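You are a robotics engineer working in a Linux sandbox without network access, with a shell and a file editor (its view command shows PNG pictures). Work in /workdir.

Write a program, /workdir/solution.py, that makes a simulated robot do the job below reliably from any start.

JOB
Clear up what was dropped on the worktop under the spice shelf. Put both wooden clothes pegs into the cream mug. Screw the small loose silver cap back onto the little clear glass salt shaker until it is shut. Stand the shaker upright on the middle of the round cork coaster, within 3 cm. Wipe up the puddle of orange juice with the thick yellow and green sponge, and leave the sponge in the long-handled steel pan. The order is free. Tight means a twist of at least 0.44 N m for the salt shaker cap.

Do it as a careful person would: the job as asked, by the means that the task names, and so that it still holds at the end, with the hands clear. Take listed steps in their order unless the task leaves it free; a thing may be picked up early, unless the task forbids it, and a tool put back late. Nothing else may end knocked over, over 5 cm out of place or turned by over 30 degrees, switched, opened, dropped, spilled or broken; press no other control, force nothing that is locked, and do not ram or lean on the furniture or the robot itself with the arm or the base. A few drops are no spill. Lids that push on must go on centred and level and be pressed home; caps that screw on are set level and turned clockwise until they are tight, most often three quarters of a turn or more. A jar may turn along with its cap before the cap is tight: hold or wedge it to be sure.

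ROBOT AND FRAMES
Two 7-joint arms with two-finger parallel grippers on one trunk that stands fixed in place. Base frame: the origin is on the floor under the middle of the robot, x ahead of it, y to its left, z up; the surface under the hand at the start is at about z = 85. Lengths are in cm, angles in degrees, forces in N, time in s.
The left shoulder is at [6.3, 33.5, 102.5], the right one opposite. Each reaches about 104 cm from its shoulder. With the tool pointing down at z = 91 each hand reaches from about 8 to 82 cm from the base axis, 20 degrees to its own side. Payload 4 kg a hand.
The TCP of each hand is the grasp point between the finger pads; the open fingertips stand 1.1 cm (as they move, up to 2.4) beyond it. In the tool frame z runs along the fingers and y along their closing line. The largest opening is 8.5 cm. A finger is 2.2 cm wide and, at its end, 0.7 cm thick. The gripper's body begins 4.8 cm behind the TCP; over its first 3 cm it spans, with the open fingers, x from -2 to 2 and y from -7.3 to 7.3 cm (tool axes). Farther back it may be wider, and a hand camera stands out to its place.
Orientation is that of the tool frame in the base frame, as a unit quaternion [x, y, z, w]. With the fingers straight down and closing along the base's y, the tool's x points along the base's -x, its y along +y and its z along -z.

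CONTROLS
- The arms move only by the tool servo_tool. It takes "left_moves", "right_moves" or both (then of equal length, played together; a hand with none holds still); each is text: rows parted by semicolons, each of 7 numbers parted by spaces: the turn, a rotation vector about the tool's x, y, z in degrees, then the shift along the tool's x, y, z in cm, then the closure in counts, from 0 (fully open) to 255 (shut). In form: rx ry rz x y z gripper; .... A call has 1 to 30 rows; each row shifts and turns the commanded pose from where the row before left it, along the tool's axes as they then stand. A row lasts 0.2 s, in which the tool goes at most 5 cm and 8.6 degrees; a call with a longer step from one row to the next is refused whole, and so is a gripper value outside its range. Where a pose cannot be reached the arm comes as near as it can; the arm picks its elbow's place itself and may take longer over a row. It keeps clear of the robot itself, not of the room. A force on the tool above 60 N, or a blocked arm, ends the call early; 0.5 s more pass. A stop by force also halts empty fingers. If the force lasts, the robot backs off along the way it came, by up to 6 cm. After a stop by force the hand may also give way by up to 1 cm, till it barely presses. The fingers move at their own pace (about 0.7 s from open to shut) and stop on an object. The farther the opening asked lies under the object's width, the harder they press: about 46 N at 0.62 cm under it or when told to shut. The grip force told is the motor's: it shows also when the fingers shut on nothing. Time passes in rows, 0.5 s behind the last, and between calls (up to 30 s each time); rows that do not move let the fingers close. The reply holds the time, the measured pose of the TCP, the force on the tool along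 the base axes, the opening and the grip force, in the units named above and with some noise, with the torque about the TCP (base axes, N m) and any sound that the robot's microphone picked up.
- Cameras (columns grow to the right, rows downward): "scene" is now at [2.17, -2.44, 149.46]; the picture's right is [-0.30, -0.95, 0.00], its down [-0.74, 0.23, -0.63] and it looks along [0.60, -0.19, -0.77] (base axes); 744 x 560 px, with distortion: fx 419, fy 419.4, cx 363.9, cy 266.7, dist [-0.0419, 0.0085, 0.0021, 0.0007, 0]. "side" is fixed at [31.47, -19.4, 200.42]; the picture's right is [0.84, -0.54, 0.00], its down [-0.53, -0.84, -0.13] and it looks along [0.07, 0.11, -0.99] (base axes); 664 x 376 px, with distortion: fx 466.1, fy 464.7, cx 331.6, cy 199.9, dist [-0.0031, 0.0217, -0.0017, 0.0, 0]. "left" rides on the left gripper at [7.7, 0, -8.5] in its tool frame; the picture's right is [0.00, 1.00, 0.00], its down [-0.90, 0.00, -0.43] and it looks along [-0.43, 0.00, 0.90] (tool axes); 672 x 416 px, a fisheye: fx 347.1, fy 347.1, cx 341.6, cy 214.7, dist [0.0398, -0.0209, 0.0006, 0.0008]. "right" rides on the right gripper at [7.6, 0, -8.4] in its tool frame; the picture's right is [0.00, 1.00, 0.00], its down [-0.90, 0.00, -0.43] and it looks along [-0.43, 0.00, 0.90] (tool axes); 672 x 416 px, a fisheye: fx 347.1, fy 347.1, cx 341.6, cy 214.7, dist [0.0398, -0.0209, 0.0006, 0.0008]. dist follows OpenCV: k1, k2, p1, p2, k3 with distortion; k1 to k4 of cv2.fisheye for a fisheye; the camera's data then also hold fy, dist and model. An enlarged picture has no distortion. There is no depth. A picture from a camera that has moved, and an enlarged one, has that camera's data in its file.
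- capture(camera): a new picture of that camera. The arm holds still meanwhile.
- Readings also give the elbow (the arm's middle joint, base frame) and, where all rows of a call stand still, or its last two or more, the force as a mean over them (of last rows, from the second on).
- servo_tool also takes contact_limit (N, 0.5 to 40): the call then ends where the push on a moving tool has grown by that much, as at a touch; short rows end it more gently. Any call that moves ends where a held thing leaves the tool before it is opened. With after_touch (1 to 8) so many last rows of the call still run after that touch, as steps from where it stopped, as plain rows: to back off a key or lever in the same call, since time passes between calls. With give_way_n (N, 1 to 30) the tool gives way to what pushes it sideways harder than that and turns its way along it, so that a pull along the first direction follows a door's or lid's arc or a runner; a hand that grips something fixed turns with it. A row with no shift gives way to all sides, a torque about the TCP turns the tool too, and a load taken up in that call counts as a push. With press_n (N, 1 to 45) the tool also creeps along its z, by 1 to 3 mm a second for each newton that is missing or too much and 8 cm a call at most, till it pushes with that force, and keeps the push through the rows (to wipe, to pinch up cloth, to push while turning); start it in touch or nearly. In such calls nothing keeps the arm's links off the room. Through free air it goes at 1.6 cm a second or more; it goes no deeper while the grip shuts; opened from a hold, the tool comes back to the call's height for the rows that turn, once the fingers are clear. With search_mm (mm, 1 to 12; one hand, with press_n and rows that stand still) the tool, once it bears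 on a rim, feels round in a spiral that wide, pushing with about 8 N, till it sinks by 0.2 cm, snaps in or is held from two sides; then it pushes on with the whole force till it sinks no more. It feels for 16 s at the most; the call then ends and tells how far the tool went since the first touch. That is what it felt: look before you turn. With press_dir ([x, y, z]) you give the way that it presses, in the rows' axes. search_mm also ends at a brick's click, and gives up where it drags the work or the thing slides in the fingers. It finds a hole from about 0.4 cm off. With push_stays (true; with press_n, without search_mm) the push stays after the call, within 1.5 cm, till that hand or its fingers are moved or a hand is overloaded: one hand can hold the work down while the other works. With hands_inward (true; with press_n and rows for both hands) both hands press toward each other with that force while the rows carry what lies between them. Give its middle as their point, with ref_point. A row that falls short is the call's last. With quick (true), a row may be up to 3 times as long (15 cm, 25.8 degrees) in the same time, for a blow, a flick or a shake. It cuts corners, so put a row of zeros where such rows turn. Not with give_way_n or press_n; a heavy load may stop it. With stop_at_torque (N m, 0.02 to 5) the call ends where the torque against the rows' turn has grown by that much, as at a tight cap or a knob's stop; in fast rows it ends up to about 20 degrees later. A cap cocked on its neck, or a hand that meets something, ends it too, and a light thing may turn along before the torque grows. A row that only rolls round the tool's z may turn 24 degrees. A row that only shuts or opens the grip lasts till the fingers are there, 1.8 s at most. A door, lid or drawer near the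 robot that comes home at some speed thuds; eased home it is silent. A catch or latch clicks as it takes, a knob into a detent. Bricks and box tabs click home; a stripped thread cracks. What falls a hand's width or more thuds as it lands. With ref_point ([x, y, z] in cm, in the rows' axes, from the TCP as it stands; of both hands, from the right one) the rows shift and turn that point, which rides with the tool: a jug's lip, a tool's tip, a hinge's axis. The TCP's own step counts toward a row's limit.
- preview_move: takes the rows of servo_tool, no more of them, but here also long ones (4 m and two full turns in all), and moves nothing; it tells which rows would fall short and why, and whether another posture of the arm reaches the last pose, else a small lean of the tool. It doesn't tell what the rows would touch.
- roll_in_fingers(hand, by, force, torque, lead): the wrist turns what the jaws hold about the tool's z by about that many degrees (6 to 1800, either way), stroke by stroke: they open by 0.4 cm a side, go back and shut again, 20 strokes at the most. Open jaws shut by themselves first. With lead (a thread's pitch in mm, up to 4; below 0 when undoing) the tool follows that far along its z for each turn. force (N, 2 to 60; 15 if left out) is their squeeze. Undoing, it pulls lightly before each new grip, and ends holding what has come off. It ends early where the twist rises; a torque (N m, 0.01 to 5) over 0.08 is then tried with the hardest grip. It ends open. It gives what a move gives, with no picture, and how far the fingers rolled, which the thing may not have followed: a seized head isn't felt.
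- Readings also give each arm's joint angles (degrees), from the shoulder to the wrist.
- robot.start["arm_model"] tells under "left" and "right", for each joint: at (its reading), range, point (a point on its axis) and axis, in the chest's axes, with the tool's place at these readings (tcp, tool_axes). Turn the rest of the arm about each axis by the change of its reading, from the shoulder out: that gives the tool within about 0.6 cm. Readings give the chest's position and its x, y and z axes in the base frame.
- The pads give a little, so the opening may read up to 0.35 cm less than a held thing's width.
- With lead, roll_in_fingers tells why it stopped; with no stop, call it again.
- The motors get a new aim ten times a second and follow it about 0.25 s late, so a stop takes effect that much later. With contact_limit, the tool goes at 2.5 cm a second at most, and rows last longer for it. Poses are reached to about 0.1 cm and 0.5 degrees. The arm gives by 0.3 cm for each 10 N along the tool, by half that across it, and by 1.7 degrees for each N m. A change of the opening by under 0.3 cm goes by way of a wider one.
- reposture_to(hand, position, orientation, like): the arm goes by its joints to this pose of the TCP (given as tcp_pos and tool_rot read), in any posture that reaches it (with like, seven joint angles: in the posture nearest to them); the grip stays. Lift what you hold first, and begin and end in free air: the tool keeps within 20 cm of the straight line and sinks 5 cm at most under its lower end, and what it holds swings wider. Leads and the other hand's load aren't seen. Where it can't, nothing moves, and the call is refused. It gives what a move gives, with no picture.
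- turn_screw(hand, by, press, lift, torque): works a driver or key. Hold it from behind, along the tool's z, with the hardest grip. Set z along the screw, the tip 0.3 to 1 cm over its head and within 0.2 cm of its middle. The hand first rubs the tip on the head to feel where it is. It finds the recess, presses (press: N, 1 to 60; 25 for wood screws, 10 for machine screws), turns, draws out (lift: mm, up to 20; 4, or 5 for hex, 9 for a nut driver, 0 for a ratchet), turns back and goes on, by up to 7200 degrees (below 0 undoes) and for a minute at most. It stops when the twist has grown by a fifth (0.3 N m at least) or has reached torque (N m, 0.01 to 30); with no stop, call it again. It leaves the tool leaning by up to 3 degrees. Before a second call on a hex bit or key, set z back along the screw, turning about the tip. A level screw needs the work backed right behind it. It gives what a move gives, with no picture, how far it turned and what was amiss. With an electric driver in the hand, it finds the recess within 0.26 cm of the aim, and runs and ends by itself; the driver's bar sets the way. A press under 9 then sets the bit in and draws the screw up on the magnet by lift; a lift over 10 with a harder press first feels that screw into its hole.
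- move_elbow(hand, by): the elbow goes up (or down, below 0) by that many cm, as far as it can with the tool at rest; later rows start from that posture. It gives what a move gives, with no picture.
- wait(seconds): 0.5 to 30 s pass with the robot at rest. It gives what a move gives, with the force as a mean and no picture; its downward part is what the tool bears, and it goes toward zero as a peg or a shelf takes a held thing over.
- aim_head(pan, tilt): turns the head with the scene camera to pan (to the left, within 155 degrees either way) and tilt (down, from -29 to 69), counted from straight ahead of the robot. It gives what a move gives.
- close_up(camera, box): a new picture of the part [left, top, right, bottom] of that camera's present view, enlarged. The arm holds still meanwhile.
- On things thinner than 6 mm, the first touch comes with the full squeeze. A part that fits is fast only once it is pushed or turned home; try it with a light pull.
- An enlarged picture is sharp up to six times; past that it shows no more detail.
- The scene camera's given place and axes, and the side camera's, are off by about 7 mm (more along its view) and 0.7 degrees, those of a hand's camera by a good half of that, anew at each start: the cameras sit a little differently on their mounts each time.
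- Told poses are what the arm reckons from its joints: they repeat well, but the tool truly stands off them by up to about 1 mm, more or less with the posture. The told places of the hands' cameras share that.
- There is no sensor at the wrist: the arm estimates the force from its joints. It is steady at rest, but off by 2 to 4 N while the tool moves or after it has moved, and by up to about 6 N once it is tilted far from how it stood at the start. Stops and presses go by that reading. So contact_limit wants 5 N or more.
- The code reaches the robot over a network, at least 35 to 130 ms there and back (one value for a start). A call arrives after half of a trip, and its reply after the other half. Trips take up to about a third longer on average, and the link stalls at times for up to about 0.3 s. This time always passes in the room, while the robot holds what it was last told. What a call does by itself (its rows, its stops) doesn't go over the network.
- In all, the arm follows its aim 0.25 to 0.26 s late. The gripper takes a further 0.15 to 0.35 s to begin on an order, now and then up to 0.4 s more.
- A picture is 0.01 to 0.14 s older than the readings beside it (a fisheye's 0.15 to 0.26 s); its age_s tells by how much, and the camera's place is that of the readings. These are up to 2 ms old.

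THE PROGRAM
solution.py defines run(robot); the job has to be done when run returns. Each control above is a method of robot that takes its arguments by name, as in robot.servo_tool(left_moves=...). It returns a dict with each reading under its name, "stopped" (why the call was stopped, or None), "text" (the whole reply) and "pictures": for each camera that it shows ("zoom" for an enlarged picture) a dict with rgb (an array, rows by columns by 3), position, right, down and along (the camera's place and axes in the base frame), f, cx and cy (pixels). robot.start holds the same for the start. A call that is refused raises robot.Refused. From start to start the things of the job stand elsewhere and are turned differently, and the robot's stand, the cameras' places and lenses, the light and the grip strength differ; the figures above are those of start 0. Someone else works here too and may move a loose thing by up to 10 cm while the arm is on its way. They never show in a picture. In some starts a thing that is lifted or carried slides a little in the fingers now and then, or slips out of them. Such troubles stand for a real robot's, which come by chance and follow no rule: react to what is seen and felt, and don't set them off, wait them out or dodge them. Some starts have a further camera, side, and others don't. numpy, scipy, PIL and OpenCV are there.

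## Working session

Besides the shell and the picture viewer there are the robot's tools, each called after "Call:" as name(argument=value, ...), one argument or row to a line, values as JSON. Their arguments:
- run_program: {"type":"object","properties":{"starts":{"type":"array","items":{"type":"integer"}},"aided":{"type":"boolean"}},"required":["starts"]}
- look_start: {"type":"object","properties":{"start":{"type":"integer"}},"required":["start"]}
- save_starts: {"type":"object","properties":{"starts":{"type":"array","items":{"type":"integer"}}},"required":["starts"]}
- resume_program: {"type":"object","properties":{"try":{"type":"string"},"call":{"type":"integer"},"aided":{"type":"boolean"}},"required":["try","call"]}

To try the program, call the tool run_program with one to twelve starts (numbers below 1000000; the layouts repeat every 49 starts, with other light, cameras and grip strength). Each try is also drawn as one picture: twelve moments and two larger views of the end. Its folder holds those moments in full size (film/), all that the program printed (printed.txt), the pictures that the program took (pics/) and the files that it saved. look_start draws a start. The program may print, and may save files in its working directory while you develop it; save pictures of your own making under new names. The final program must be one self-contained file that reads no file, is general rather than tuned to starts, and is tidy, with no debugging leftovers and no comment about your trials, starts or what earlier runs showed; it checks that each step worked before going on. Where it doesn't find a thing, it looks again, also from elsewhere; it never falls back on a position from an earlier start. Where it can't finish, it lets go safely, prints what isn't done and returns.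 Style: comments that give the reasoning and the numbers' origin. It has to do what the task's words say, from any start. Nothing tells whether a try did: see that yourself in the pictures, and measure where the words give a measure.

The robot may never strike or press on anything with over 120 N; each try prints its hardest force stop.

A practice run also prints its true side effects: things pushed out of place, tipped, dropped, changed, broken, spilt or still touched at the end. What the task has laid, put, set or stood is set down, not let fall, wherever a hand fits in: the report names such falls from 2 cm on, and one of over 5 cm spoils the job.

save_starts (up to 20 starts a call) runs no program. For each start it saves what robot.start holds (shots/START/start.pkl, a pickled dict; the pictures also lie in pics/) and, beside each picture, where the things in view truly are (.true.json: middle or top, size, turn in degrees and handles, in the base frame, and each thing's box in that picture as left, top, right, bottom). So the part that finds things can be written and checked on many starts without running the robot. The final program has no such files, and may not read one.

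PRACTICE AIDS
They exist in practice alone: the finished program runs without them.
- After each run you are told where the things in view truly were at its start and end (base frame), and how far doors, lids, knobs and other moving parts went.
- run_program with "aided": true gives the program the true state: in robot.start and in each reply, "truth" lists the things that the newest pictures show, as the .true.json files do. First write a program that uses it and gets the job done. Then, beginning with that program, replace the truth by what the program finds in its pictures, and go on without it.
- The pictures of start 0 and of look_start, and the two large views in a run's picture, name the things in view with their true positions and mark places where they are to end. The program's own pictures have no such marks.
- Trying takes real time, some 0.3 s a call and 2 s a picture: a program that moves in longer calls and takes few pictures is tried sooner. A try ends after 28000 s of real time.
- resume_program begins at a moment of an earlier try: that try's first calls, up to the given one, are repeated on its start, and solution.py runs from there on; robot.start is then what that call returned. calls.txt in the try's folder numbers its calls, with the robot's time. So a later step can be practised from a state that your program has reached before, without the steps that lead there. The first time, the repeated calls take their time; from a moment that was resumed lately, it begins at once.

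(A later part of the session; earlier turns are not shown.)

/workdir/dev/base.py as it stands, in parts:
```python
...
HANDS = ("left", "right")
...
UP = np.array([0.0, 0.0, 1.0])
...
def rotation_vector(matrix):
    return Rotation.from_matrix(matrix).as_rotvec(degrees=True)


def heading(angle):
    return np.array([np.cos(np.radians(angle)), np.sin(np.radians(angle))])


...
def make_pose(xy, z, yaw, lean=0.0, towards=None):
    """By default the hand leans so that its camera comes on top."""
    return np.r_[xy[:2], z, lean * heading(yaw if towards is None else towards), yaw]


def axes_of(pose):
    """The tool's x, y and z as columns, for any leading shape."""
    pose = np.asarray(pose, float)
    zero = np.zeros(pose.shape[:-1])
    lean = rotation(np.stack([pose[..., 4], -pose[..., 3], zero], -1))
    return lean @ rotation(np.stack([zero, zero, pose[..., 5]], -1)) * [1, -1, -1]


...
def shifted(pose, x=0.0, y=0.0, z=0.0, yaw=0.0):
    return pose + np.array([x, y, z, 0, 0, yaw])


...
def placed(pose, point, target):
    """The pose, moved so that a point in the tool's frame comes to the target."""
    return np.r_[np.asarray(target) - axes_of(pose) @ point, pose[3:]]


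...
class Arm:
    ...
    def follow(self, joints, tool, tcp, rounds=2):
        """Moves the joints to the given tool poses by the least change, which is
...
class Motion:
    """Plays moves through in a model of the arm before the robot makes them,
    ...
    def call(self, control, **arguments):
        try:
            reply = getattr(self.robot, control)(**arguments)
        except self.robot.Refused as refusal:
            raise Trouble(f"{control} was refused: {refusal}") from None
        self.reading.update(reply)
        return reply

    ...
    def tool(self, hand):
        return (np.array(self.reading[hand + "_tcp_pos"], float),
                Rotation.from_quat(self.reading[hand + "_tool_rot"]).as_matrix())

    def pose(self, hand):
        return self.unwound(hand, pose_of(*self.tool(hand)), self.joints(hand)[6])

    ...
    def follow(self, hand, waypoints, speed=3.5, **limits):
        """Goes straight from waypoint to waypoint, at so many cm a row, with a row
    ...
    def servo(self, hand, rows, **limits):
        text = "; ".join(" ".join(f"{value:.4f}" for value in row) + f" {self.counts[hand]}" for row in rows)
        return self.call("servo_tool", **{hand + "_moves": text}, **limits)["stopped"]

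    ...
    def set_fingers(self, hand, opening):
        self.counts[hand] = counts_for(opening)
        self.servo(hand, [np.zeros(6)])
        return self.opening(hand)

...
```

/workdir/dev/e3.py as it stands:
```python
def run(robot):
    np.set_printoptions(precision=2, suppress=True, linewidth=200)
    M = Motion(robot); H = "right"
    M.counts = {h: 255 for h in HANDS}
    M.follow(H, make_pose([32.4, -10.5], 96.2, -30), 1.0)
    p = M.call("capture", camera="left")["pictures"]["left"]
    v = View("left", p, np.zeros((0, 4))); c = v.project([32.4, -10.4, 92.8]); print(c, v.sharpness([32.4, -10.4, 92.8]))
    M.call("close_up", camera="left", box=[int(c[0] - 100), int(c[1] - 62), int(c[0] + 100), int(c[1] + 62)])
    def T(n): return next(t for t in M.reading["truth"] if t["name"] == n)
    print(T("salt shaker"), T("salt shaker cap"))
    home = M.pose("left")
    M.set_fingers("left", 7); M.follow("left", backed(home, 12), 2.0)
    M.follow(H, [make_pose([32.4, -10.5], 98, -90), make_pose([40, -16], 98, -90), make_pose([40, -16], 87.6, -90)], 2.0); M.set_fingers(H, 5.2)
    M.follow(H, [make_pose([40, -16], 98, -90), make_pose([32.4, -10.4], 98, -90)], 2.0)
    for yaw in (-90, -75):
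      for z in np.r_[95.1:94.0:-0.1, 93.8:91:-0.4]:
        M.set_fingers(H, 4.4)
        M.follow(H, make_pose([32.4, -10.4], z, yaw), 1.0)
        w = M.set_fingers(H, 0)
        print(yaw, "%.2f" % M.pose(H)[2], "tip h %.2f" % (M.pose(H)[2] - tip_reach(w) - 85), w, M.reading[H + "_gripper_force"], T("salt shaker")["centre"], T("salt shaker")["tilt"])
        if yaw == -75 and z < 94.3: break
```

```bash
cd /workdir; cat runs/022_start0/printed.txt; ls runs/022_start0/pics | tail -4
```

```text
[342.82 189.69] 38.437972536142674
{'name': 'salt shaker', 'centre': [32.4, -10.4, 88.9], 'size': [4.2, 4.2, 7.8], 'yaw': 42.0, 'tilt': 0, 'foot_top_z': [85.0, 92.8]} {'name': 'salt shaker cap', 'centre': [32.3, -10.4, 94.4], 'size': [3.6, 3.6, 1.3], 'yaw': -61.0, 'tilt': 0, 'foot_top_z': [93.7, 95.0]}
-90 95.12 tip h 7.70 0.0 37.0 [32.7, -10.4, 88.9] 0
-90 95.15 tip h 7.73 0.0 35.7 [33.3, -10.4, 88.9] 0
-90 95.13 tip h 7.71 0.0 36.1 [33.7, -10.5, 88.9] 0
-90 95.29 tip h 7.87 0.0 37.5 [33.7, -10.4, 89.2] 15
-90 95.11 tip h 7.69 0.0 36.2 [33.4, -10.6, 88.9] 0
-90 93.65 tip h 6.25 2.6 34.3 [33.2, -10.5, 88.9] 0
-90 95.10 tip h 7.68 0.0 37.1 [34.6, -10.4, 89.0] 2
-90 93.54 tip h 6.12 0.0 36.8 [39.4, -10.9, 88.9] 0
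-90 94.23 tip h 6.81 0.0 36.9 [39.4, -10.9, 88.9] 0
-90 94.25 tip h 6.83 0.0 36.4 [39.4, -10.9, 88.9] 0
-90 94.10 tip h 6.68 0.0 36.5 [39.4, -10.9, 88.9] 0
-90 93.78 tip h 6.36 0.0 36.0 [39.4, -10.9, 88.9] 0
-90 93.44 tip h 6.02 0.0 37.0 [39.4, -10.9, 88.9] 0
-90 92.98 tip h 5.56 0.0 36.2 [39.4, -10.9, 88.9] 0
-90 92.59 tip h 5.17 0.0 36.4 [39.4, -10.9, 88.9] 0
-90 92.21 tip h 4.79 0.0 37.1 [39.4, -10.9, 88.9] 0
-90 91.75 tip h 4.33 0.0 32.7 [39.4, -10.9, 88.9] 0
-90 91.43 tip h 4.01 0.0 36.6 [39.4, -10.9, 88.9] 0
-75 95.16 tip h 7.74 0.0 35.8 [39.4, -10.9, 88.9] 0
-75 94.98 tip h 7.56 0.0 32.7 [39.4, -10.9, 88.9] 0
-75 94.87 tip h 7.45 0.0 36.8 [39.4, -10.9, 88.9] 0
-75 94.86 tip h 7.44 0.0 33.2 [39.4, -10.9, 88.9] 0
-75 94.64 tip h 7.22 0.0 36.6 [39.4, -10.9, 88.9] 0
-75 94.66 tip h 7.24 0.0 37.1 [39.4, -10.9, 88.9] 0
-75 94.48 tip h 7.06 0.0 33.9 [39.4, -10.9, 88.9] 0
-75 94.34 tip h 6.92 0.0 32.6 [39.4, -10.9, 88.9] 0
-75 94.34 tip h 6.92 0.0 37.0 [39.4, -10.9, 88.9] 0
-75 94.20 tip h 6.78 0.0 31.6 [39.4, -10.9, 88.9] 0
186_left.json
186_left.png
187_zoom.json
187_zoom.png
```

View /workdir/runs/022_start0/pics/187_zoom.png

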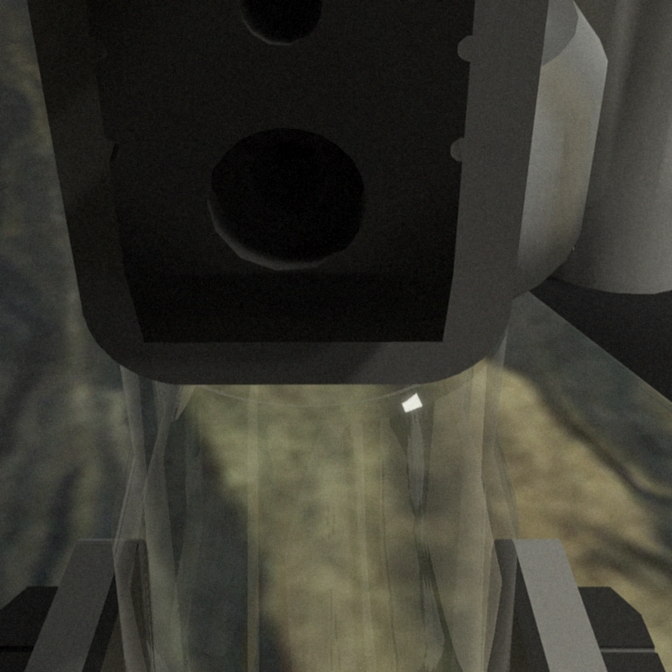

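```bash
cd /workdir; python3 - <<'E'
s=open('dev/e3.py').read()
s=s.replace("for yaw in (-90, -75):","for yaw in (-90,):").replace("np.r_[95.1:94.0:-0.1, 93.8:91:-0.4]","np.r_[90.6:93.9:0.4, 93.9:94.85:0.08]").replace("4.4)","4.6)")
open('dev/e3.py','w').write(s)
E
cat dev/base.py dev/e3.py > solution.py
```

```text
(no output)
```

Call:
resume_program(
  try="014_start0",
  call=153,
  aided=true,
)

```text
start 0: the program ran to its end; ended at 400 s after 71 calls; force stops 0; side effects: salt shaker is still touched; picture: runs/023_start0/film.png
truly, at the start (base frame, cm): clothes peg middle [26.7, 8.4, 85.5], turned 103.0 degrees; mug middle [62.2, 18.9, 89.7], turned 23.0 degrees; clothes peg middle [51.1, 7.4, 85.5], turned 57.0 degrees; salt shaker middle [32.4, -10.4, 88.9], turned 42.0 degrees; coaster top [37.1, -45.6, 85.6], turned -62.0 degrees; sponge middle [34.9, -21.1, 86.6]; milk pan middle [60.8, -30.9, 89.9], turned -73.0 degrees; salt shaker cap middle [39.0, 6.3, 85.7], turned -90.0 degrees; scouring pad middle [37.0, 19.3, 85.5], turned -2.0 degrees; clothes peg leg middle [25.9, 9.0, 85.5], turned to -0.0 degrees (shut 0.0, open 11.0); clothes peg leg middle [50.9, 8.3, 85.5], turned to -0.0 degrees (shut 0.0, open 11.0); coaster middle [37.1, -45.6, 85.3], turned -62.0 degrees; spice jar middle [69.7, -25.0, 137.2], turned -50.0 degrees; spice jar middle [68.7, -16.0, 137.2], turned -90.0 degrees; tea tin middle [71.7, -39.0, 139.6], turned -82.0 degrees; lid middle [77.5, -17.7, 105.1], turned -90.0 degrees
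truly, at the end (base frame, cm): clothes peg middle [60.6, 18.8, 88.1], turned -174.0 degrees; mug middle [62.2, 18.9, 89.7], turned 23.0 degrees; clothes peg middle [61.7, 17.0, 89.2], turned 124.0 degrees; salt shaker middle [32.4, -10.3, 88.9], turned 41.0 degrees; coaster top [37.1, -45.6, 85.6], turned -62.0 degrees; sponge middle [58.7, -23.8, 87.1]; milk pan middle [60.8, -30.9, 89.9], turned -73.0 degrees; salt shaker cap middle [40.0, -15.9, 85.7], turned -121.0 degrees; scouring pad middle [37.0, 19.3, 85.5], turned -2.0 degrees; clothes peg leg middle [61.1, 16.8, 88.6], turned to -0.0 degrees (shut 0.0, open 11.0); clothes peg leg middle [60.1, 18.1, 87.7], turned to -0.0 degrees (shut 0.0, open 11.0); sink unit cupboard drawer middle [47.4, -19.2, 72.8], slid to 0.0 (shut 0.0, open 47.5); coaster middle [37.1, -45.6, 85.3], turned -62.0 degrees; sunflower oil bottle middle [77.5, 15.0, 98.6], turned -90.0 degrees; long life milk carton middle [77.5, -17.7, 95.1], turned -90.0 degrees
truly, parts that move: clothes peg leg turns from 0 (shut) to 11 (open) degrees: -0 at the start, -0 to -0 on the way, -0 at the end; clothes peg leg turns from 0 (shut) to 11 (open) degrees: -0 at the start, -0 to -0 on the way, -0 at the end; sink unit cupboard drawer slides from 0 (shut) to 475 (open) mm: 0 at the start, 0 to 0 on the way, 0 at the end; clothes peg leg turns from 0 (shut) to 11 (open) degrees: -0 at the start, -0 to -0 on the way, -0 at the end; clothes peg leg turns from 0 (shut) to 11 (open) degrees: -0 at the start, -0 to -0 on the way, -0 at the end
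[342.82 189.69] 38.437972536142674
{'name': 'salt shaker', 'centre': [32.4, -10.4, 88.9], 'size': [4.2, 4.2, 7.8], 'yaw': 42.0, 'tilt': 0, 'foot_top_z': [85.0, 92.8]} {'name': 'salt shaker cap', 'centre': [32.3, -10.4, 94.4], 'size': [3.6, 3.6, 1.3], 'yaw': -61.0, 'tilt': 0, 'foot_top_z': [93.7, 95.0]}
-90 90.60 tip h 3.29 3.68 45.8 [32.5, -10.4, 88.9] 0
-90 91.04 tip h 3.72 3.6 45.6 [32.4, -10.4, 88.9] 0
-90 91.39 tip h 4.07 3.56 44.9 [32.4, -10.4, 88.9] 0
-90 91.84 tip h 4.51 3.49 45.8 [32.4, -10.4, 88.9] 0
-90 92.31 tip h 4.97 3.4 45.5 [32.4, -10.4, 88.9] 0
-90 92.58 tip h 5.24 3.36 45.9 [32.5, -10.4, 88.9] 0
-90 92.96 tip h 5.61 3.28 46.3 [32.4, -10.4, 88.9] 0
-90 93.39 tip h 6.04 3.23 46.0 [32.4, -10.4, 88.9] 0
-90 93.85 tip h 6.49 3.16 45.7 [32.4, -10.4, 88.9] 0
-90 93.86 tip h 6.50 3.16 45.8 [32.4, -10.4, 88.9] 0
-90 94.00 tip h 6.64 3.12 45.5 [32.4, -10.4, 88.9] 0
-90 94.03 tip h 6.67 3.12 45.8 [32.4, -10.4, 88.9] 0
-90 94.16 tip h 6.80 3.12 45.4 [32.4, -10.4, 88.9] 0
-90 94.23 tip h 6.87 3.12 45.4 [32.4, -10.4, 88.9] 1
-90 94.28 tip h 6.91 3.08 45.4 [32.4, -10.4, 88.9] 0
-90 94.38 tip h 7.01 3.08 46.1 [32.4, -10.4, 88.9] 0
-90 94.46 tip h 7.09 3.04 45.6 [32.4, -10.4, 88.9] 0
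-90 94.58 tip h 7.21 3.04 45.9 [32.5, -10.4, 88.9] 0
-90 94.58 tip h 7.21 3.04 45.8 [32.4, -10.4, 88.9] 0
-90 94.71 tip h 7.34 3.0 45.2 [32.4, -10.4, 88.9] 0
-90 94.75 tip h 7.38 3.0 45.4 [32.4, -10.3, 88.9] 0
```

```bash
cd /workdir; cat > dev/e4.py <<'E'


def run(robot):
    np.set_printoptions(precision=2, suppress=True, linewidth=200)
    M = Motion(robot); H = "right"
    M.counts = {h: 255 for h in HANDS}
    M.call("capture", camera="left")
    def T(n): return next(t for t in M.reading["truth"] if t["name"] == n)
    out = []
    def tell(w):
        s, c = T("salt shaker"), T("salt shaker cap")
        out.append("%s z%.2f F%s d%s t%d/%d" % (w, M.pose(H)[2], np.round(M.reading["left_contact_force"]).astype(int), np.round(np.subtract(c["centre"], s["centre"]) * 10).astype(int), s["tilt"], c["tilt"]))
    def rows(poses):
        position, axes = M.tool(H); out = []
        for p, a in zip(poses[:, :3], axes_of(poses)):
            out.append(np.r_[rotation_vector(axes.T @ a), (p - position) @ axes]); position, axes = p, a
        return out
    def trial(e, u, th, press, d0=0.55, s=0.45):
        off = np.array(T("salt shaker cap")["centre"]) - M.pose(H)[:3]
        xy = np.array(T("salt shaker")["centre"][:2]) - off[:2] + e; u = np.array(u, float)
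        def at(d, z, t): return placed(np.r_[0, 0, 0, -t * u, -90.0], [0, 0, 0.65 - off[2]], np.r_[xy + d * u, 92.8 + z])
        M.follow(H, [at(d0, 1.0, th), at(d0, 0.1, th)], 0.3)
        way = np.vstack([np.linspace(at(d0, 0.1, th), at(-s, 0.1, th), 10), np.linspace(at(-s, 0.1, th), at(-s, 0.1, -1), 13)[1:],
                         np.linspace(at(-s, 0.1, -1), at(-s, 0.1, 0), 3), np.linspace(at(-s, 0.1, 0), at(0, 0.1, 0), 5)])
        M.servo(H, rows(way), press_n=press); tell("hook")
        M.servo(H, np.zeros((8, 6)), press_n=12); tell("press")
        M.follow(H, np.r_[M.pose(H)[:2], M.pose(H)[2] + 0.1, 0, 0, -75], 0.3)
        M.follow(H, np.r_[M.pose(H)[:2], 97.2, 0, 0, -75], 0.3); M.follow(H, np.r_[M.pose(H)[:2], 97.2, 0, 0, -90], 0.3); tell("up")
        M.set_fingers("left", 5.2); M.set_fingers("left", 0)
        print(th, press, np.round(e, 2), " | ".join(out)); out.clear()
    for th, press in ((10, 4), (6, 5), (14, 3)):
        for a in range(0, 360, 45):
            trial(0.25 * heading(a), (1, 0), th, press)
E
cat dev/base.py dev/e4.py > solution.py
```

```text
(no output)
```

Call:
resume_program(
  try="014_start0",
  call=153,
  aided=true,
)

```text
start 0: the program ran to its end; ended at 774 s after 193 calls; force stops 0; side effects: salt shaker is still touched; salt shaker cap is still touched; picture: runs/024_start0/film.png
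truly, at the start (base frame, cm): clothes peg middle [26.7, 8.4, 85.5], turned 103.0 degrees; mug middle [62.2, 18.9, 89.7], turned 23.0 degrees; clothes peg middle [51.1, 7.4, 85.5], turned 57.0 degrees; salt shaker middle [32.4, -10.4, 88.9], turned 42.0 degrees; coaster top [37.1, -45.6, 85.6], turned -62.0 degrees; sponge middle [34.9, -21.1, 86.6]; milk pan middle [60.8, -30.9, 89.9], turned -73.0 degrees; salt shaker cap middle [39.0, 6.3, 85.7], turned -90.0 degrees; scouring pad middle [37.0, 19.3, 85.5], turned -2.0 degrees; clothes peg leg middle [25.9, 9.0, 85.5], turned to -0.0 degrees (shut 0.0, open 11.0); clothes peg leg middle [50.9, 8.3, 85.5], turned to -0.0 degrees (shut 0.0, open 11.0); coaster middle [37.1, -45.6, 85.3], turned -62.0 degrees; spice jar middle [69.7, -25.0, 137.2], turned -50.0 degrees; spice jar middle [68.7, -16.0, 137.2], turned -90.0 degrees; tea tin middle [71.7, -39.0, 139.6], turned -82.0 degrees; lid middle [77.5, -17.7, 105.1], turned -90.0 degrees
truly, at the end (base frame, cm): clothes peg middle [60.6, 18.8, 88.1], turned -174.0 degrees; mug middle [62.2, 18.9, 89.7], turned 23.0 degrees; clothes peg middle [61.7, 17.0, 89.2], turned 124.0 degrees; salt shaker middle [32.4, -10.5, 88.9], turned 49.0 degrees; coaster top [37.1, -45.6, 85.6], turned -62.0 degrees; sponge middle [58.7, -23.8, 87.1]; milk pan middle [60.8, -30.9, 89.9], turned -73.0 degrees; salt shaker cap middle [32.5, -10.6, 95.5], turned -123.0 degrees; sink unit cupboard drawer middle [47.4, -19.2, 72.8], slid to 0.0 (shut 0.0, open 47.5); scouring pad middle [37.0, 19.3, 85.5], turned -2.0 degrees; coaster middle [37.1, -45.6, 85.3], turned -62.0 degrees; clothes peg leg middle [61.1, 16.8, 88.6], turned to -0.0 degrees (shut 0.0, open 11.0); clothes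 peg leg middle [60.1, 18.1, 87.7], turned to -0.0 degrees (shut 0.0, open 11.0)
truly, parts that move: clothes peg leg turns from 0 (shut) to 11 (open) degrees: -0 at the start, -0 to -0 on the way, -0 at the end; clothes peg leg turns from 0 (shut) to 11 (open) degrees: -0 at the start, -0 to -0 on the way, -0 at the end; sink unit cupboard drawer slides from 0 (shut) to 475 (open) mm: 0 at the start, 0 to 0 on the way, 0 at the end; clothes peg leg turns from 0 (shut) to 11 (open) degrees: -0 at the start, -0 to -0 on the way, -0 at the end; clothes peg leg turns from 0 (shut) to 11 (open) degrees: -0 at the start, -0 to -0 on the way, -0 at the end
3 -1] d[ 0  0 45] t0/3 | up z97.20 F[ 1 -4  0] d[-1 -1 65] t0/4
10 4 [ 0.18 -0.18] hook z95.14 F[ 0 -5  0] d[ 0  0 45] t0/4 | press z95.11 F[ 3 -5  0] d[ 0  1 45] t0/4 | up z97.17 F[ 1 -3  1] d[ 0 -1 65] t0/5
6 5 [0.25 0.  ] hook z95.09 F[ 4 -5  0] d[ 0  1 45] t0/5 | press z95.06 F[ 4 -4  0] d[ 0  1 44] t0/5 | up z97.22 F[ 1 -3 -1] d[ 3  0 66] t0/6
6 5 [0.18 0.18] hook z95.08 F[ 3 -2  0] d[ 0  1 44] t0/6 | press z95.06 F[ 4 -1  0] d[ 0  1 44] t0/6 | up z97.24 F[ 1 -3  0] d[ 2  2 66] t0/6
6 5 [0.   0.25] hook z95.09 F[ 0  0 -1] d[ 0  1 44] t0/6 | press z95.04 F[3 0 0] d[ 0  1 44] t0/6 | up z97.18 F[ 1 -3  0] d[ 0  2 66] t0/7
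6 5 [-0.18  0.18] hook z95.05 F[-1 -2  0] d[ 0  1 44] t0/7 | press z95.02 F[-1 -1  0] d[ 0  1 44] t0/7 | up z97.23 F[ 3 -3  0] d[-2  2 66] t0/7
6 5 [-0.25  0.  ] hook z95.10 F[-1 -3  0] d[-1  0 45] t1/7 | press z95.03 F[ 0 -4  0] d[-1  1 44] t1/7 | up z97.18 F[ 3 -3  1] d[-1 -1 66] t1/7
6 5 [-0.18 -0.18] hook z95.37 F[ 5 -4  0] d[-4  0 47] t0/7 | press z95.19 F[ 5 -2  0] d[-3  0 46] t1/1 | up z97.20 F[ 1 -3 -1] d[-1 -1 65] t0/1
6 5 [-0.   -0.25] hook z95.18 F[ 1 -3  1] d[ 1 -3 46] t0/0 | press z95.17 F[ 0 -2  0] d[ 1 -3 46] t0/0 | up z97.22 F[ 2 -3  0] d[ 1 -3 66] t0/1
6 5 [ 0.18 -0.18] hook z95.17 F[ 2 -4  0] d[ 0  0 46] t0/0 | press z94.98 F[ 3 -4  1] d[ 0  0 44] t0/0 | up z97.21 F[ 1 -2  2] d[ 2 -2 66] t0/1
14 3 [0.25 0.  ] hook z95.16 F[ 2 -2  1] d[ 2  0 46] t0/1 | press z95.15 F[ 2 -3  1] d[ 2  0 46] t0/0 | up z97.25 F[ 2 -4  1] d[ 2  0 66] t0/1
14 3 [0.18 0.18] hook z95.16 F[ 1 -3  0] d[ 0  3 46] t0/1 | press z95.15 F[ 2 -3  0] d[ 1  3 45] t0/0 | up z97.22 F[ 3 -3  1] d[ 1  1 66] t0/0
14 3 [0.   0.25] hook z95.11 F[0 0 0] d[ 0  0 45] t0/1 | press z94.93 F[0 0 1] d[ 0  1 43] t0/0 | up z97.26 F[ 3 -2  2] d[-1  3 66] t0/1
14 3 [-0.18  0.18] hook z95.05 F[ 0 -1  0] d[ 0  0 45] t0/1 | press z94.96 F[ 0 -1  0] d[ 0  0 43] t0/1 | up z97.21 F[ 2 -4  2] d[-2  2 66] t0/0
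14 3 [-0.25  0.  ] hook z95.21 F[ 2 -3  2] d[-4  0 46] t1/1 | press z95.15 F[ 4 -2  0] d[-3  1 45] t0/0 | up z97.17 F[ 1 -3  1] d[-3 -1 66] t0/1
14 3 [-0.18 -0.18] hook z95.20 F[-1 -3  1] d[-1  0 46] t2/1 | press z95.16 F[-2 -2  0] d[-1 -1 45] t1/1 | up z97.22 F[ 2 -3  2] d[-3 -1 66] t1/1
14 3 [-0.   -0.25] hook z95.20 F[ 0 -3  0] d[ 0  0 46] t1/0 | press z95.17 F[ 3 -3  1] d[-1  0 45] t1/0 | up z97.16 F[ 2 -3  0] d[ 1 -2 66] t1/1
14 3 [ 0.18 -0.18] hook z95.21 F[ 3 -3  1] d[ 0 -1 46] t1/1 | press z95.17 F[ 3 -2  1] d[ 1 -2 46] t0/0 | up z97.18 F[ 1 -2  1] d[ 1 -2 66] t0/0
```

```bash
cd /workdir; head -9 runs/024_start0/printed.txt
```

```text
10 4 [0.25 0.  ] hook z95.04 F[ 2 -3  0] d[ 0  0 43] t0/0 | press z94.97 F[ 5 -2  1] d[ 0  1 42] t0/0 | up z97.19 F[ 2 -2  0] d[ 0 -1 65] t0/0
10 4 [0.18 0.18] hook z95.25 F[ 2 -2  0] d[ 0  2 46] t0/0 | press z95.24 F[ 2 -2  0] d[ 0  2 45] t0/0 | up z97.14 F[ 2 -2  0] d[ 1  2 65] t0/0
10 4 [0.   0.25] hook z95.16 F[-2  0  0] d[ 0  1 45] t0/0 | press z95.04 F[-1  0 -1] d[ 0  0 43] t0/0 | up z97.20 F[ 3 -3 -1] d[-1  1 65] t0/0
10 4 [-0.18  0.18] hook z95.23 F[ 3 -2 -1] d[-3  3 46] t0/0 | press z95.22 F[ 5 -2  0] d[-3  3 45] t0/1 | up z97.26 F[ 1 -3  1] d[-2  2 66] t0/1
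10 4 [-0.25  0.  ] hook z95.15 F[-2 -1  0] d[ 0  0 45] t0/1 | press z95.03 F[-1  0  0] d[ 0  0 44] t0/1 | up z97.25 F[ 1 -3  1] d[-2  1 66] t0/1
10 4 [-0.18 -0.18] hook z95.22 F[-2 -3  1] d[-1 -1 45] t2/1 | press z95.19 F[-2 -3  2] d[-1 -1 45] t2/1 | up z97.14 F[ 2 -3  2] d[-3 -2 64] t2/1
10 4 [-0.   -0.25] hook z95.21 F[ 0 -3  1] d[-1  0 45] t1/2 | press z95.15 F[ 0 -3 -1] d[ 0  0 45] t0/3 | up z97.20 F[ 1 -4  0] d[-1 -1 65] t0/4
10 4 [ 0.18 -0.18] hook z95.14 F[ 0 -5  0] d[ 0  0 45] t0/4 | press z95.11 F[ 3 -5  0] d[ 0  1 45] t0/4 | up z97.17 F[ 1 -3  1] d[ 0 -1 65] t0/5
6 5 [0.25 0.  ] hook z95.09 F[ 4 -5  0] d[ 0  1 45] t0/5 | press z95.06 F[ 4 -4  0] d[ 0  1 44] t0/5 | up z97.22 F[ 1 -3 -1] d[ 3  0 66] t0/6
```

```bash
cd /workdir; cat > dev/lab.py <<'E'


class Lab:
    def __init__(s, robot):
        np.set_printoptions(precision=2, suppress=True, linewidth=200)
        s.M = M = Motion(robot); s.H = "right"; M.counts = {h: 255 for h in HANDS}; s.out = []
        M.call("capture", camera="left")
    def T(s, n): return next(t for t in s.M.reading["truth"] if t["name"] == n)
    def dz(s): return s.T("salt shaker cap")["centre"][2] - s.T("salt shaker")["centre"][2]
    def tell(s, w):
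        a, c = s.T("salt shaker"), s.T("salt shaker cap")
        s.out.append("%s z%.2f d%s t%d/%d" % (w, s.M.pose(s.H)[2], ",".join(map(str, np.round(np.subtract(c["centre"], a["centre"]) * 10).astype(int))), a["tilt"], c["tilt"]))
    def play(s, poses, **kw):
        for k in range(0, len(poses), 30):
            position, axes = s.M.tool(s.H); out = []
            for p, a in zip(poses[k:k + 30, :3], axes_of(poses[k:k + 30])):
                out.append(np.r_[rotation_vector(axes.T @ a), (p - position) @ axes]); position, axes = p, a
            if "press_n" in kw:
                kw["press_dir"] = (-UP @ s.M.tool(s.H)[1]).tolist()
            st = s.M.servo(s.H, out, **kw)
            if st: s.out.append("STOP " + st[:40])
    def centre(s):
        s.off = np.array(s.T("salt shaker cap")["centre"]) - s.M.pose(s.H)[:3]
        return np.array(s.T("salt shaker")["centre"][:2]) - s.off[:2]
    def reset(s, label):
        M, H = s.M, s.H
        print(label, " | ".join(s.out)); s.out.clear()
        M.set_fingers("left", 0)
        for _ in range(6):
            p = M.pose(H)
            if s.dz() < 4.1:
                M.follow(H, np.r_[p[:2], p[2] + 0.1, 0, 0, p[5] + 40], 0.3)
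            M.follow(H, np.r_[p[:2], p[2] + 0.5, 0, 0, M.pose(H)[5]], 0.3)
            if s.dz() > 4.05: break
            M.set_fingers(H, 5.0); M.follow(H, np.r_[p[:3], 0, 0, -110], 1); M.set_fingers(H, 0)
        M.follow(H, [np.r_[M.pose(H)[:2], 97.2, 0, 0, M.pose(H)[5]], [27, -20, 97.2, 0, 0, -90], [27, -20, 87.55, 0, 0, -90]], 2.0)
        M.set_fingers(H, 5.0)
        M.follow(H, make_pose(s.T("salt shaker cap")["centre"], 87.55, -90), 1); M.set_fingers(H, 0)
        M.set_fingers("left", 5.2); M.set_fingers("left", 0)
        M.follow(H, [[27, -20, 97.2, 0, 0, -90], [32.4, -10.5, 97.2, 0, 0, -90]], 2.0)
E
cat > dev/e5.py <<'E'


def run(robot):
    L = Lab(robot); M, H = L.M, L.H
    def line(*parts): return np.vstack([np.linspace(a, b, n + 1)[1:] for a, b, n in parts])
    def twist(press, amp=20):
        p = M.pose(H); p[3:5] = 0
        L.play(line((p, shifted(p, yaw=-amp), 3), (shifted(p, yaw=-amp), shifted(p, yaw=amp), 6), (shifted(p, yaw=amp), p, 3)), press_n=press)
    def hook(e, spin, th=10, press=4, d0=0.55, s=0.45):
        xy = L.centre() + e; u = np.array([1.0, 0])
        def at(d, z, t, y): return placed(np.r_[0, 0, 0, -t * u, -90.0 + y * spin], [0, 0, 2.55], np.r_[xy + d * u, 92.8 + z])
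        M.follow(H, [at(d0, 1.0, th, 0.5), at(d0, 0.1, th, 0.5)], 0.3)
        L.play(line((at(d0, 0.1, th, 0.5), at(-s, 0.1, th, 0.1), 10), (at(-s, 0.1, th, 0.1), at(-s, 0.1, 0, -0.5), 15)), press_n=press); L.tell("hook")
        twist(6); L.tell("tw6"); twist(12); L.tell("tw12")
    def spiral(e, press=4, pitch=0.07):
        xy = L.centre() + e
        M.follow(H, make_pose(xy, 95.4, -90), 0.3)
        k = np.arange(180); r = np.sqrt(k * 0.04 * pitch / np.pi); a = 360 * r / pitch
        way = np.c_[xy + (r * heading(a)).T, np.zeros((len(k), 3)), -90 + 22 * (np.abs((k + 3) % 12 - 6) - 3) / 3]
        for i in range(0, len(k), 12):
            way[:, 2] = M.pose(H)[2]
            L.play(way[i:i + 12], press_n=press)
            if L.dz() < 4.45: break
        L.tell("n%d" % (i / 12)); twist(6); L.tell("tw6"); twist(12); L.tell("tw12")
    for name, f in (("A", lambda e: hook(e, 0)), ("B", lambda e: hook(e, 70)), ("C", spiral)):
        for a in range(0, 360, 45):
            f(0.25 * heading(a)); L.reset("%s %d" % (name, a))
E
cat dev/base.py dev/lab.py dev/e5.py > solution.py
```

```text
(no output)
```

Call:
resume_program(
  try="014_start0",
  call=153,
  aided=true,
)

```text
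start 0: the program ran to its end; ended at 1680 s after 606 calls; force stops 2, the hardest at 63 N; side effects: salt shaker cap is still touched; picture: runs/025_start0/film.png
truly, at the start (base frame, cm): clothes peg middle [26.7, 8.4, 85.5], turned 103.0 degrees; mug middle [62.2, 18.9, 89.7], turned 23.0 degrees; clothes peg middle [51.1, 7.4, 85.5], turned 57.0 degrees; salt shaker middle [32.4, -10.4, 88.9], turned 42.0 degrees; coaster top [37.1, -45.6, 85.6], turned -62.0 degrees; sponge middle [34.9, -21.1, 86.6]; milk pan middle [60.8, -30.9, 89.9], turned -73.0 degrees; salt shaker cap middle [39.0, 6.3, 85.7], turned -90.0 degrees; scouring pad middle [37.0, 19.3, 85.5], turned -2.0 degrees; clothes peg leg middle [25.9, 9.0, 85.5], turned to -0.0 degrees (shut 0.0, open 11.0); clothes peg leg middle [50.9, 8.3, 85.5], turned to -0.0 degrees (shut 0.0, open 11.0); coaster middle [37.1, -45.6, 85.3], turned -62.0 degrees; spice jar middle [69.7, -25.0, 137.2], turned -50.0 degrees; spice jar middle [68.7, -16.0, 137.2], turned -90.0 degrees; tea tin middle [71.7, -39.0, 139.6], turned -82.0 degrees; lid middle [77.5, -17.7, 105.1], turned -90.0 degrees
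truly, at the end (base frame, cm): clothes peg middle [60.6, 18.8, 88.1], turned -174.0 degrees; mug middle [62.2, 18.9, 89.7], turned 23.0 degrees; clothes peg middle [61.7, 17.0, 89.2], turned 124.0 degrees; salt shaker middle [35.0, 8.7, 89.0], turned 153.0 degrees; coaster top [37.1, -45.6, 85.6], turned -62.0 degrees; sponge middle [58.7, -23.8, 87.1]; milk pan middle [60.8, -30.9, 89.9], turned -73.0 degrees; salt shaker cap middle [35.1, 8.6, 92.8], turned -156.0 degrees; scouring pad middle [37.0, 19.3, 85.5], turned -2.0 degrees; clothes peg leg middle [60.1, 18.1, 87.7], turned to -0.0 degrees (shut 0.0, open 11.0); clothes peg leg middle [61.1, 16.8, 88.6], turned to -0.0 degrees (shut 0.0, open 11.0); sink unit cupboard drawer middle [47.4, -19.2, 72.8], slid to 0.0 (shut 0.0, open 47.5); coaster middle [37.1, -45.6, 85.3], turned -62.0 degrees; sunflower oil bottle middle [77.5, 15.0, 98.6], turned -90.0 degrees
truly, parts that move: clothes peg leg turns from 0 (shut) to 11 (open) degrees: -0 at the start, -0 to -0 on the way, -0 at the end; clothes peg leg turns from 0 (shut) to 11 (open) degrees: -0 at the start, -0 to -0 on the way, -0 at the end; sink unit cupboard drawer slides from 0 (shut) to 475 (open) mm: 0 at the start, 0 to 0 on the way, 0 at the end; clothes peg leg turns from 0 (shut) to 11 (open) degrees: -0 at the start, -0 to -0 on the way, -0 at the end; clothes peg leg turns from 0 (shut) to 11 (open) degrees: -0 at the start, -0 to -0 on the way, -0 at the end
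A 0 hook z95.08 d0,0,44 t0/0 | tw6 z94.73 d-1,0,41 t0/0 | tw12 z94.13 d-1,0,39 t0/0
A 45 hook z94.92 d0,0,42 t0/1 | tw6 z94.62 d0,0,41 t0/1 | tw12 z93.99 d0,0,39 t0/0
A 90 hook z95.15 d0,1,44 t0/4 | tw6 z94.89 d0,0,41 t1/2 | tw12 z94.26 d0,0,39 t0/0
A 135 hook z95.00 d-1,1,43 t0/3 | tw6 z94.86 d0,0,42 t1/1 | tw12 z94.33 d0,0,39 t0/0
A 180 hook z95.14 d-1,1,44 t0/1 | tw6 z94.64 d-1,0,39 t1/1 | tw12 z94.64 d-1,0,39 t1/1
A 225 hook z95.26 d-1,-1,43 t2/0 | tw6 z94.92 d-1,-1,41 t2/1 | tw12 z94.24 d-1,-1,39 t1/1
A 270 hook z95.07 d-1,-1,42 t2/0 | tw6 z94.86 d0,-1,41 t1/1 | tw12 z94.62 d-1,0,39 t1/1
A 315 hook z95.18 d0,0,43 t0/1 | tw6 z94.69 d-1,0,39 t0/0 | tw12 z94.68 d0,0,39 t0/0
B 0 hook z95.07 d0,0,43 t0/0 | tw6 z94.96 d-1,1,41 t2/0 | tw12 z94.28 d0,0,39 t0/0
B 45 hook z95.17 d0,0,44 t0/0 | tw6 z94.62 d0,0,39 t0/0 | tw12 z94.62 d0,0,39 t0/0
B 90 hook z95.07 d0,0,43 t0/0 | tw6 z94.63 d0,0,39 t0/0 | tw12 z94.62 d-1,1,39 t0/0
B 135 hook z95.00 d0,0,42 t0/1 | tw6 z94.67 d-1,-1,39 t1/1 | tw12 z94.66 d-1,0,39 t0/0
B 180 hook z95.08 d0,0,43 t1/1 | tw6 z95.03 d-4,-6,41 t10/9 | tw12 z94.59 d-4,-5,38 t10/10
B 225 hook z95.18 d-2,-1,43 t3/1 | tw6 z94.97 d-2,-2,41 t3/3 | tw12 z94.70 d-1,-2,39 t3/3
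B 270 hook z95.12 d-1,-2,43 t2/1 | tw6 z94.68 d0,-2,38 t2/2 | tw12 z94.67 d-1,-1,39 t2/2
B 315 hook z95.01 d-1,-1,42 t2/0 | tw6 z94.76 d-1,-1,40 t2/2 | tw12 z94.05 d-1,-1,39 t2/2
C 0 n5 z95.19 d0,-1,43 t2/1 | tw6 z94.93 d0,-1,42 t2/1 | tw12 z94.24 d0,-1,39 t1/1
C 45 n0 z94.10 d0,-1,37 t2/2 | tw6 z91.39 d0,-2,37 t2/2 | tw12 z87.89 d0,-2,38 t3/3
C 90 n0 z93.90 d-1,-2,38 t3/3 | tw6 z91.27 d-1,-2,38 t3/3 | tw12 z88.56 d0,-2,38 t3/3
C 135 n0 z93.15 d0,-2,37 t2/2 | tw6 z90.98 d0,-1,37 t2/2 | tw12 z87.35 d0,-1,37 t2/2
C 180 n0 z93.39 d0,-1,38 t2/2 | tw6 z90.52 d0,-1,38 t2/2 | tw12 z87.37 d0,-1,37 t2/2
C 225 n0 z90.77 d-1,-6,38 t10/10 | tw6 z90.50 d-1,-6,37 t10/10 | tw12 z90.08 d-1,-6,37 t10/10
C 270 n0 z93.44 d3,0,38 t4/4 | tw6 z90.04 d3,0,38 t4/4 | tw12 z87.35 d3,0,38 t4/4
C 315 n0 z92.93 d1,-1,38 t3/3 | tw6 z91.24 d1,-1,38 t3/3 | tw12 z86.12 d1,-1,38 t3/3
```

```bash
cd /workdir; head -9 runs/025_start0/printed.txt
```

```text
A 0 hook z95.08 d0,0,44 t0/0 | tw6 z94.73 d-1,0,41 t0/0 | tw12 z94.13 d-1,0,39 t0/0
A 45 hook z94.92 d0,0,42 t0/1 | tw6 z94.62 d0,0,41 t0/1 | tw12 z93.99 d0,0,39 t0/0
A 90 hook z95.15 d0,1,44 t0/4 | tw6 z94.89 d0,0,41 t1/2 | tw12 z94.26 d0,0,39 t0/0
A 135 hook z95.00 d-1,1,43 t0/3 | tw6 z94.86 d0,0,42 t1/1 | tw12 z94.33 d0,0,39 t0/0
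A 180 hook z95.14 d-1,1,44 t0/1 | tw6 z94.64 d-1,0,39 t1/1 | tw12 z94.64 d-1,0,39 t1/1
A 225 hook z95.26 d-1,-1,43 t2/0 | tw6 z94.92 d-1,-1,41 t2/1 | tw12 z94.24 d-1,-1,39 t1/1
A 270 hook z95.07 d-1,-1,42 t2/0 | tw6 z94.86 d0,-1,41 t1/1 | tw12 z94.62 d-1,0,39 t1/1
A 315 hook z95.18 d0,0,43 t0/1 | tw6 z94.69 d-1,0,39 t0/0 | tw12 z94.68 d0,0,39 t0/0
B 0 hook z95.07 d0,0,43 t0/0 | tw6 z94.96 d-1,1,41 t2/0 | tw12 z94.28 d0,0,39 t0/0
```

```bash
cd /workdir; python3 - <<'E'
s=open('dev/lab.py').read()
a=s.index("        for _ in range(6):"); b=s.index("        M.follow(H, [np.r_[M.pose(H)[:2], 97.2")
s=s[:a]+'''        for _ in range(9):
            M.set_fingers(H, 5.0); M.set_fingers("left", 5.2); M.set_fingers("left", 0)
            c = s.T("salt shaker cap")["centre"]
            M.follow(H, make_pose(c, c[2] + 1.9, -130), 1); M.set_fingers(H, 0)
            M.follow(H, [make_pose(c, c[2] + 2.0, -70), make_pose(c, c[2] + 2.45, -65)], 0.2)
            if s.dz() > 4.15:
                M.follow(H, make_pose(c, c[2] + 3.2, -65), 0.2); break
        else: raise SystemExit
'''+s[b:]
s+='''    def tq(s):
        R = s.M.reading; lever = np.r_[s.M.pose("left")[:2] - s.T("salt shaker")["centre"][:2], 0] / 100
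        return -(R["left_wrist_torque"][2] + np.cross(lever, R["left_contact_force"])[2]), R["right_wrist_torque"][2]
    def brief(s):
        s.out.append("%d/%d T%.2f,%.2f" % (round(s.dz() * 10), round((s.M.pose(s.H)[2] - 90.7) * 10), *s.tq()))
def line(*parts): return np.vstack([np.linspace(a, b, n + 1)[1:] for a, b, n in parts])
'''
open('dev/lab.py','w').write(s)
E
cat > dev/e6.py <<'E'


def run(robot):
    L = Lab(robot); M, H = L.M, L.H
    def hook(e, spin=0, th=10, press=4, d0=0.55, s=0.45):
        xy = L.centre() + e; u = np.array([1.0, 0])
        def at(d, z, t, y): return placed(np.r_[0, 0, 0, -t * u, -90.0 + y * spin], [0, 0, 2.55], np.r_[xy + d * u, 92.8 + z])
        M.follow(H, [at(d0, 1.0, th, 0.5), at(d0, 0.1, th, 0.5)], 0.3); L.brief()
        L.play(line((at(d0, 0.1, th, 0.5), at(-s, 0.1, th, 0.1), 10), (at(-s, 0.1, th, 0.1), at(-s, 0.1, 0, -0.5), 15)), press_n=press); L.tell("hook")
    def cw(press):
        p = M.pose(H); p[3:5] = 0
        for k in range(6):
            L.play(line((M.pose(H), np.r_[p[:2], M.pose(H)[2], 0, 0, p[5] - 8 * (k + 1)], 4)), press_n=press); L.brief()
        L.tell("end")
    def straight(free):
        if free: M.set_fingers("left", 5.2)
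        for f in (6, 9, 12, 15, 18):
            M.servo(H, np.zeros((8, 6)), press_n=f); L.brief()
        L.tell("end")
    for name, f in (("cw6", lambda: cw(6)), ("held", lambda: straight(0)), ("free", lambda: straight(1))):
        for a in range(20, 360, 72):
            hook(0.25 * heading(a)); f(); L.reset("%s %d" % (name, a))
E
cat dev/base.py dev/lab.py dev/e6.py > solution.py
```

```text
(no output)
```

Call:
resume_program(
  try="014_start0",
  call=153,
  aided=true,
)

```text
start 0: the program ran to its end; ended at 1087 s after 353 calls; force stops 1, the hardest at 65 N; side effects: salt shaker is still touched; salt shaker cap is still touched; picture: runs/026_start0/film.png
truly, at the start (base frame, cm): clothes peg middle [26.7, 8.4, 85.5], turned 103.0 degrees; mug middle [62.2, 18.9, 89.7], turned 23.0 degrees; clothes peg middle [51.1, 7.4, 85.5], turned 57.0 degrees; salt shaker middle [32.4, -10.4, 88.9], turned 42.0 degrees; coaster top [37.1, -45.6, 85.6], turned -62.0 degrees; sponge middle [34.9, -21.1, 86.6]; milk pan middle [60.8, -30.9, 89.9], turned -73.0 degrees; salt shaker cap middle [39.0, 6.3, 85.7], turned -90.0 degrees; scouring pad middle [37.0, 19.3, 85.5], turned -2.0 degrees; clothes peg leg middle [25.9, 9.0, 85.5], turned to -0.0 degrees (shut 0.0, open 11.0); clothes peg leg middle [50.9, 8.3, 85.5], turned to -0.0 degrees (shut 0.0, open 11.0); coaster middle [37.1, -45.6, 85.3], turned -62.0 degrees; spice jar middle [69.7, -25.0, 137.2], turned -50.0 degrees; spice jar middle [68.7, -16.0, 137.2], turned -90.0 degrees; tea tin middle [71.7, -39.0, 139.6], turned -82.0 degrees; lid middle [77.5, -17.7, 105.1], turned -90.0 degrees
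truly, at the end (base frame, cm): clothes peg middle [60.6, 18.8, 88.1], turned -174.0 degrees; mug middle [62.2, 18.9, 89.7], turned 23.0 degrees; clothes peg middle [61.7, 17.0, 89.2], turned 124.0 degrees; salt shaker middle [31.6, -6.4, 89.0], turned 129.0 degrees; coaster top [37.1, -45.6, 85.6], turned -62.0 degrees; sponge middle [58.7, -23.8, 87.1]; milk pan middle [60.8, -30.9, 89.9], turned -73.0 degrees; salt shaker cap middle [-8.2, -4.4, 75.8], turned 8.0 degrees; sink unit cupboard drawer middle [47.4, -19.2, 72.8], slid to 0.0 (shut 0.0, open 47.5); scouring pad middle [37.0, 19.3, 85.5], turned -2.0 degrees; coaster middle [37.1, -45.6, 85.3], turned -62.0 degrees; clothes peg leg middle [61.1, 16.8, 88.6], turned to -0.0 degrees (shut 0.0, open 11.0); clothes peg leg middle [60.1, 18.1, 87.7], turned to -0.0 degrees (shut 0.0, open 11.0)
truly, parts that move: clothes peg leg turns from 0 (shut) to 11 (open) degrees: -0 at the start, -0 to -0 on the way, -0 at the end; clothes peg leg turns from 0 (shut) to 11 (open) degrees: -0 at the start, -0 to -0 on the way, -0 at the end; sink unit cupboard drawer slides from 0 (shut) to 475 (open) mm: 0 at the start, 0 to 0 on the way, 0 at the end; clothes peg leg turns from 0 (shut) to 11 (open) degrees: -0 at the start, -0 to -0 on the way, -0 at the end; clothes peg leg turns from 0 (shut) to 11 (open) degrees: -0 at the start, -0 to -0 on the way, -0 at the end
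cw6 20 47/47 T0.51,-0.17 | hook z95.13 d0,1,44 t0/1 | 43/43 T0.45,0.05 | 42/42 T0.44,0.12 | 42/41 T0.89,0.39 | 41/41 T0.56,0.25 | 39/39 T0.49,-0.03 | 39/39 T0.31,-0.07 | end z94.57 d0,0,39 t0/0
cw6 92 47/47 T0.36,-0.07 | hook z95.16 d0,0,44 t0/1 | 42/43 T0.50,0.30 | 42/43 T0.73,0.45 | 42/42 T0.51,0.30 | 41/41 T0.66,0.38 | 39/39 T0.41,0.21 | 39/39 T0.28,0.07 | end z94.61 d0,0,39 t1/0
cw6 164 47/47 T0.33,-0.01 | hook z95.10 d-1,0,43 t0/0 | 42/43 T0.59,0.29 | 42/43 T0.86,0.39 | 42/43 T0.52,0.22 | 41/42 T0.81,0.43 | 41/42 T0.70,0.44 | 41/42 T0.66,0.27 | end z94.91 d-1,1,41 t1/0
cw6 236 47/47 T0.41,0.02 | hook z95.05 d0,0,43 t0/0 | 42/42 T0.67,0.25 | 42/42 T0.70,0.25 | 42/42 T0.68,0.07 | 41/42 T0.67,0.22 | 41/42 T0.62,0.25 | 41/42 T0.54,0.08 | end z94.90 d-2,-2,41 t4/2
cw6 308 46/47 T0.37,0.07 | hook z95.32 d-1,-1,45 t3/0 | 45/46 T0.34,0.03 | 42/44 T0.47,0.14 | 42/43 T0.65,0.27 | 42/43 T0.41,0.03 | 41/42 T0.61,0.24 | 41/42 T0.78,0.41 | end z94.89 d-2,-1,41 t3/2
held 20 46/47 T0.32,-0.20 | hook z95.38 d0,1,45 t2/1 | 45/47 T0.56,0.01 | 45/47 T0.49,-0.01 | 45/47 T0.50,-0.01 | 46/47 T0.40,-0.02 | 46/46 T0.41,0.02 | end z95.35 d0,3,46 t2/1
held 92 47/47 T0.39,-0.08 | hook z95.33 d-1,2,46 t1/3 | 46/46 T0.50,-0.18 | 45/46 T0.44,-0.16 | 45/46 T0.45,-0.11 | 45/46 T0.51,-0.17 | 45/45 T0.45,-0.13 | end z95.20 d-1,4,45 t1/8
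held 164 47/47 T0.30,-0.07 | hook z95.11 d0,-1,44 t1/1 | 43/44 T0.30,0.02 | 42/43 T0.36,-0.03 | 42/42 T0.28,-0.08 | 39/39 T0.31,0.04 | 39/39 T0.42,0.05 | end z94.63 d0,0,39 t1/1
held 236 48/47 T0.25,-0.03 | hook z94.97 d0,-1,42 t2/1 | 42/42 T0.49,0.30 | 41/42 T0.52,0.34 | 39/39 T0.36,0.21 | 39/39 T0.34,0.16 | 39/39 T0.31,0.10 | end z94.60 d0,-1,39 t1/1
held 308 46/47 T0.41,-0.16 | hook z95.16 d-1,-2,43 t2/1 | 43/44 T0.53,0.03 | 43/44 T0.63,0.04 | 42/43 T0.72,0.03 | 39/40 T0.44,-0.01 | 39/40 T0.51,-0.04 | end z94.71 d0,-1,39 t1/1
free 20 46/47 T0.35,0.04 | hook z95.34 d-1,-1,46 t1/0 | 46/46 T0.46,0.01 | 45/45 T0.60,-0.02 | 43/44 T0.52,0.08 | 42/43 T0.47,0.12 | 39/39 T0.54,0.09 | end z94.61 d0,0,39 t0/0
free 92 47/47 T0.35,-0.03 | hook z95.38 d-2,3,46 t1/1 | 45/47 T0.20,-0.16 | 45/46 T0.20,-0.13 | 45/46 T0.14,-0.06 | 45/46 T0.16,-0.07 | 45/46 T0.18,-0.04 | end z95.29 d-3,6,45 t0/2
```

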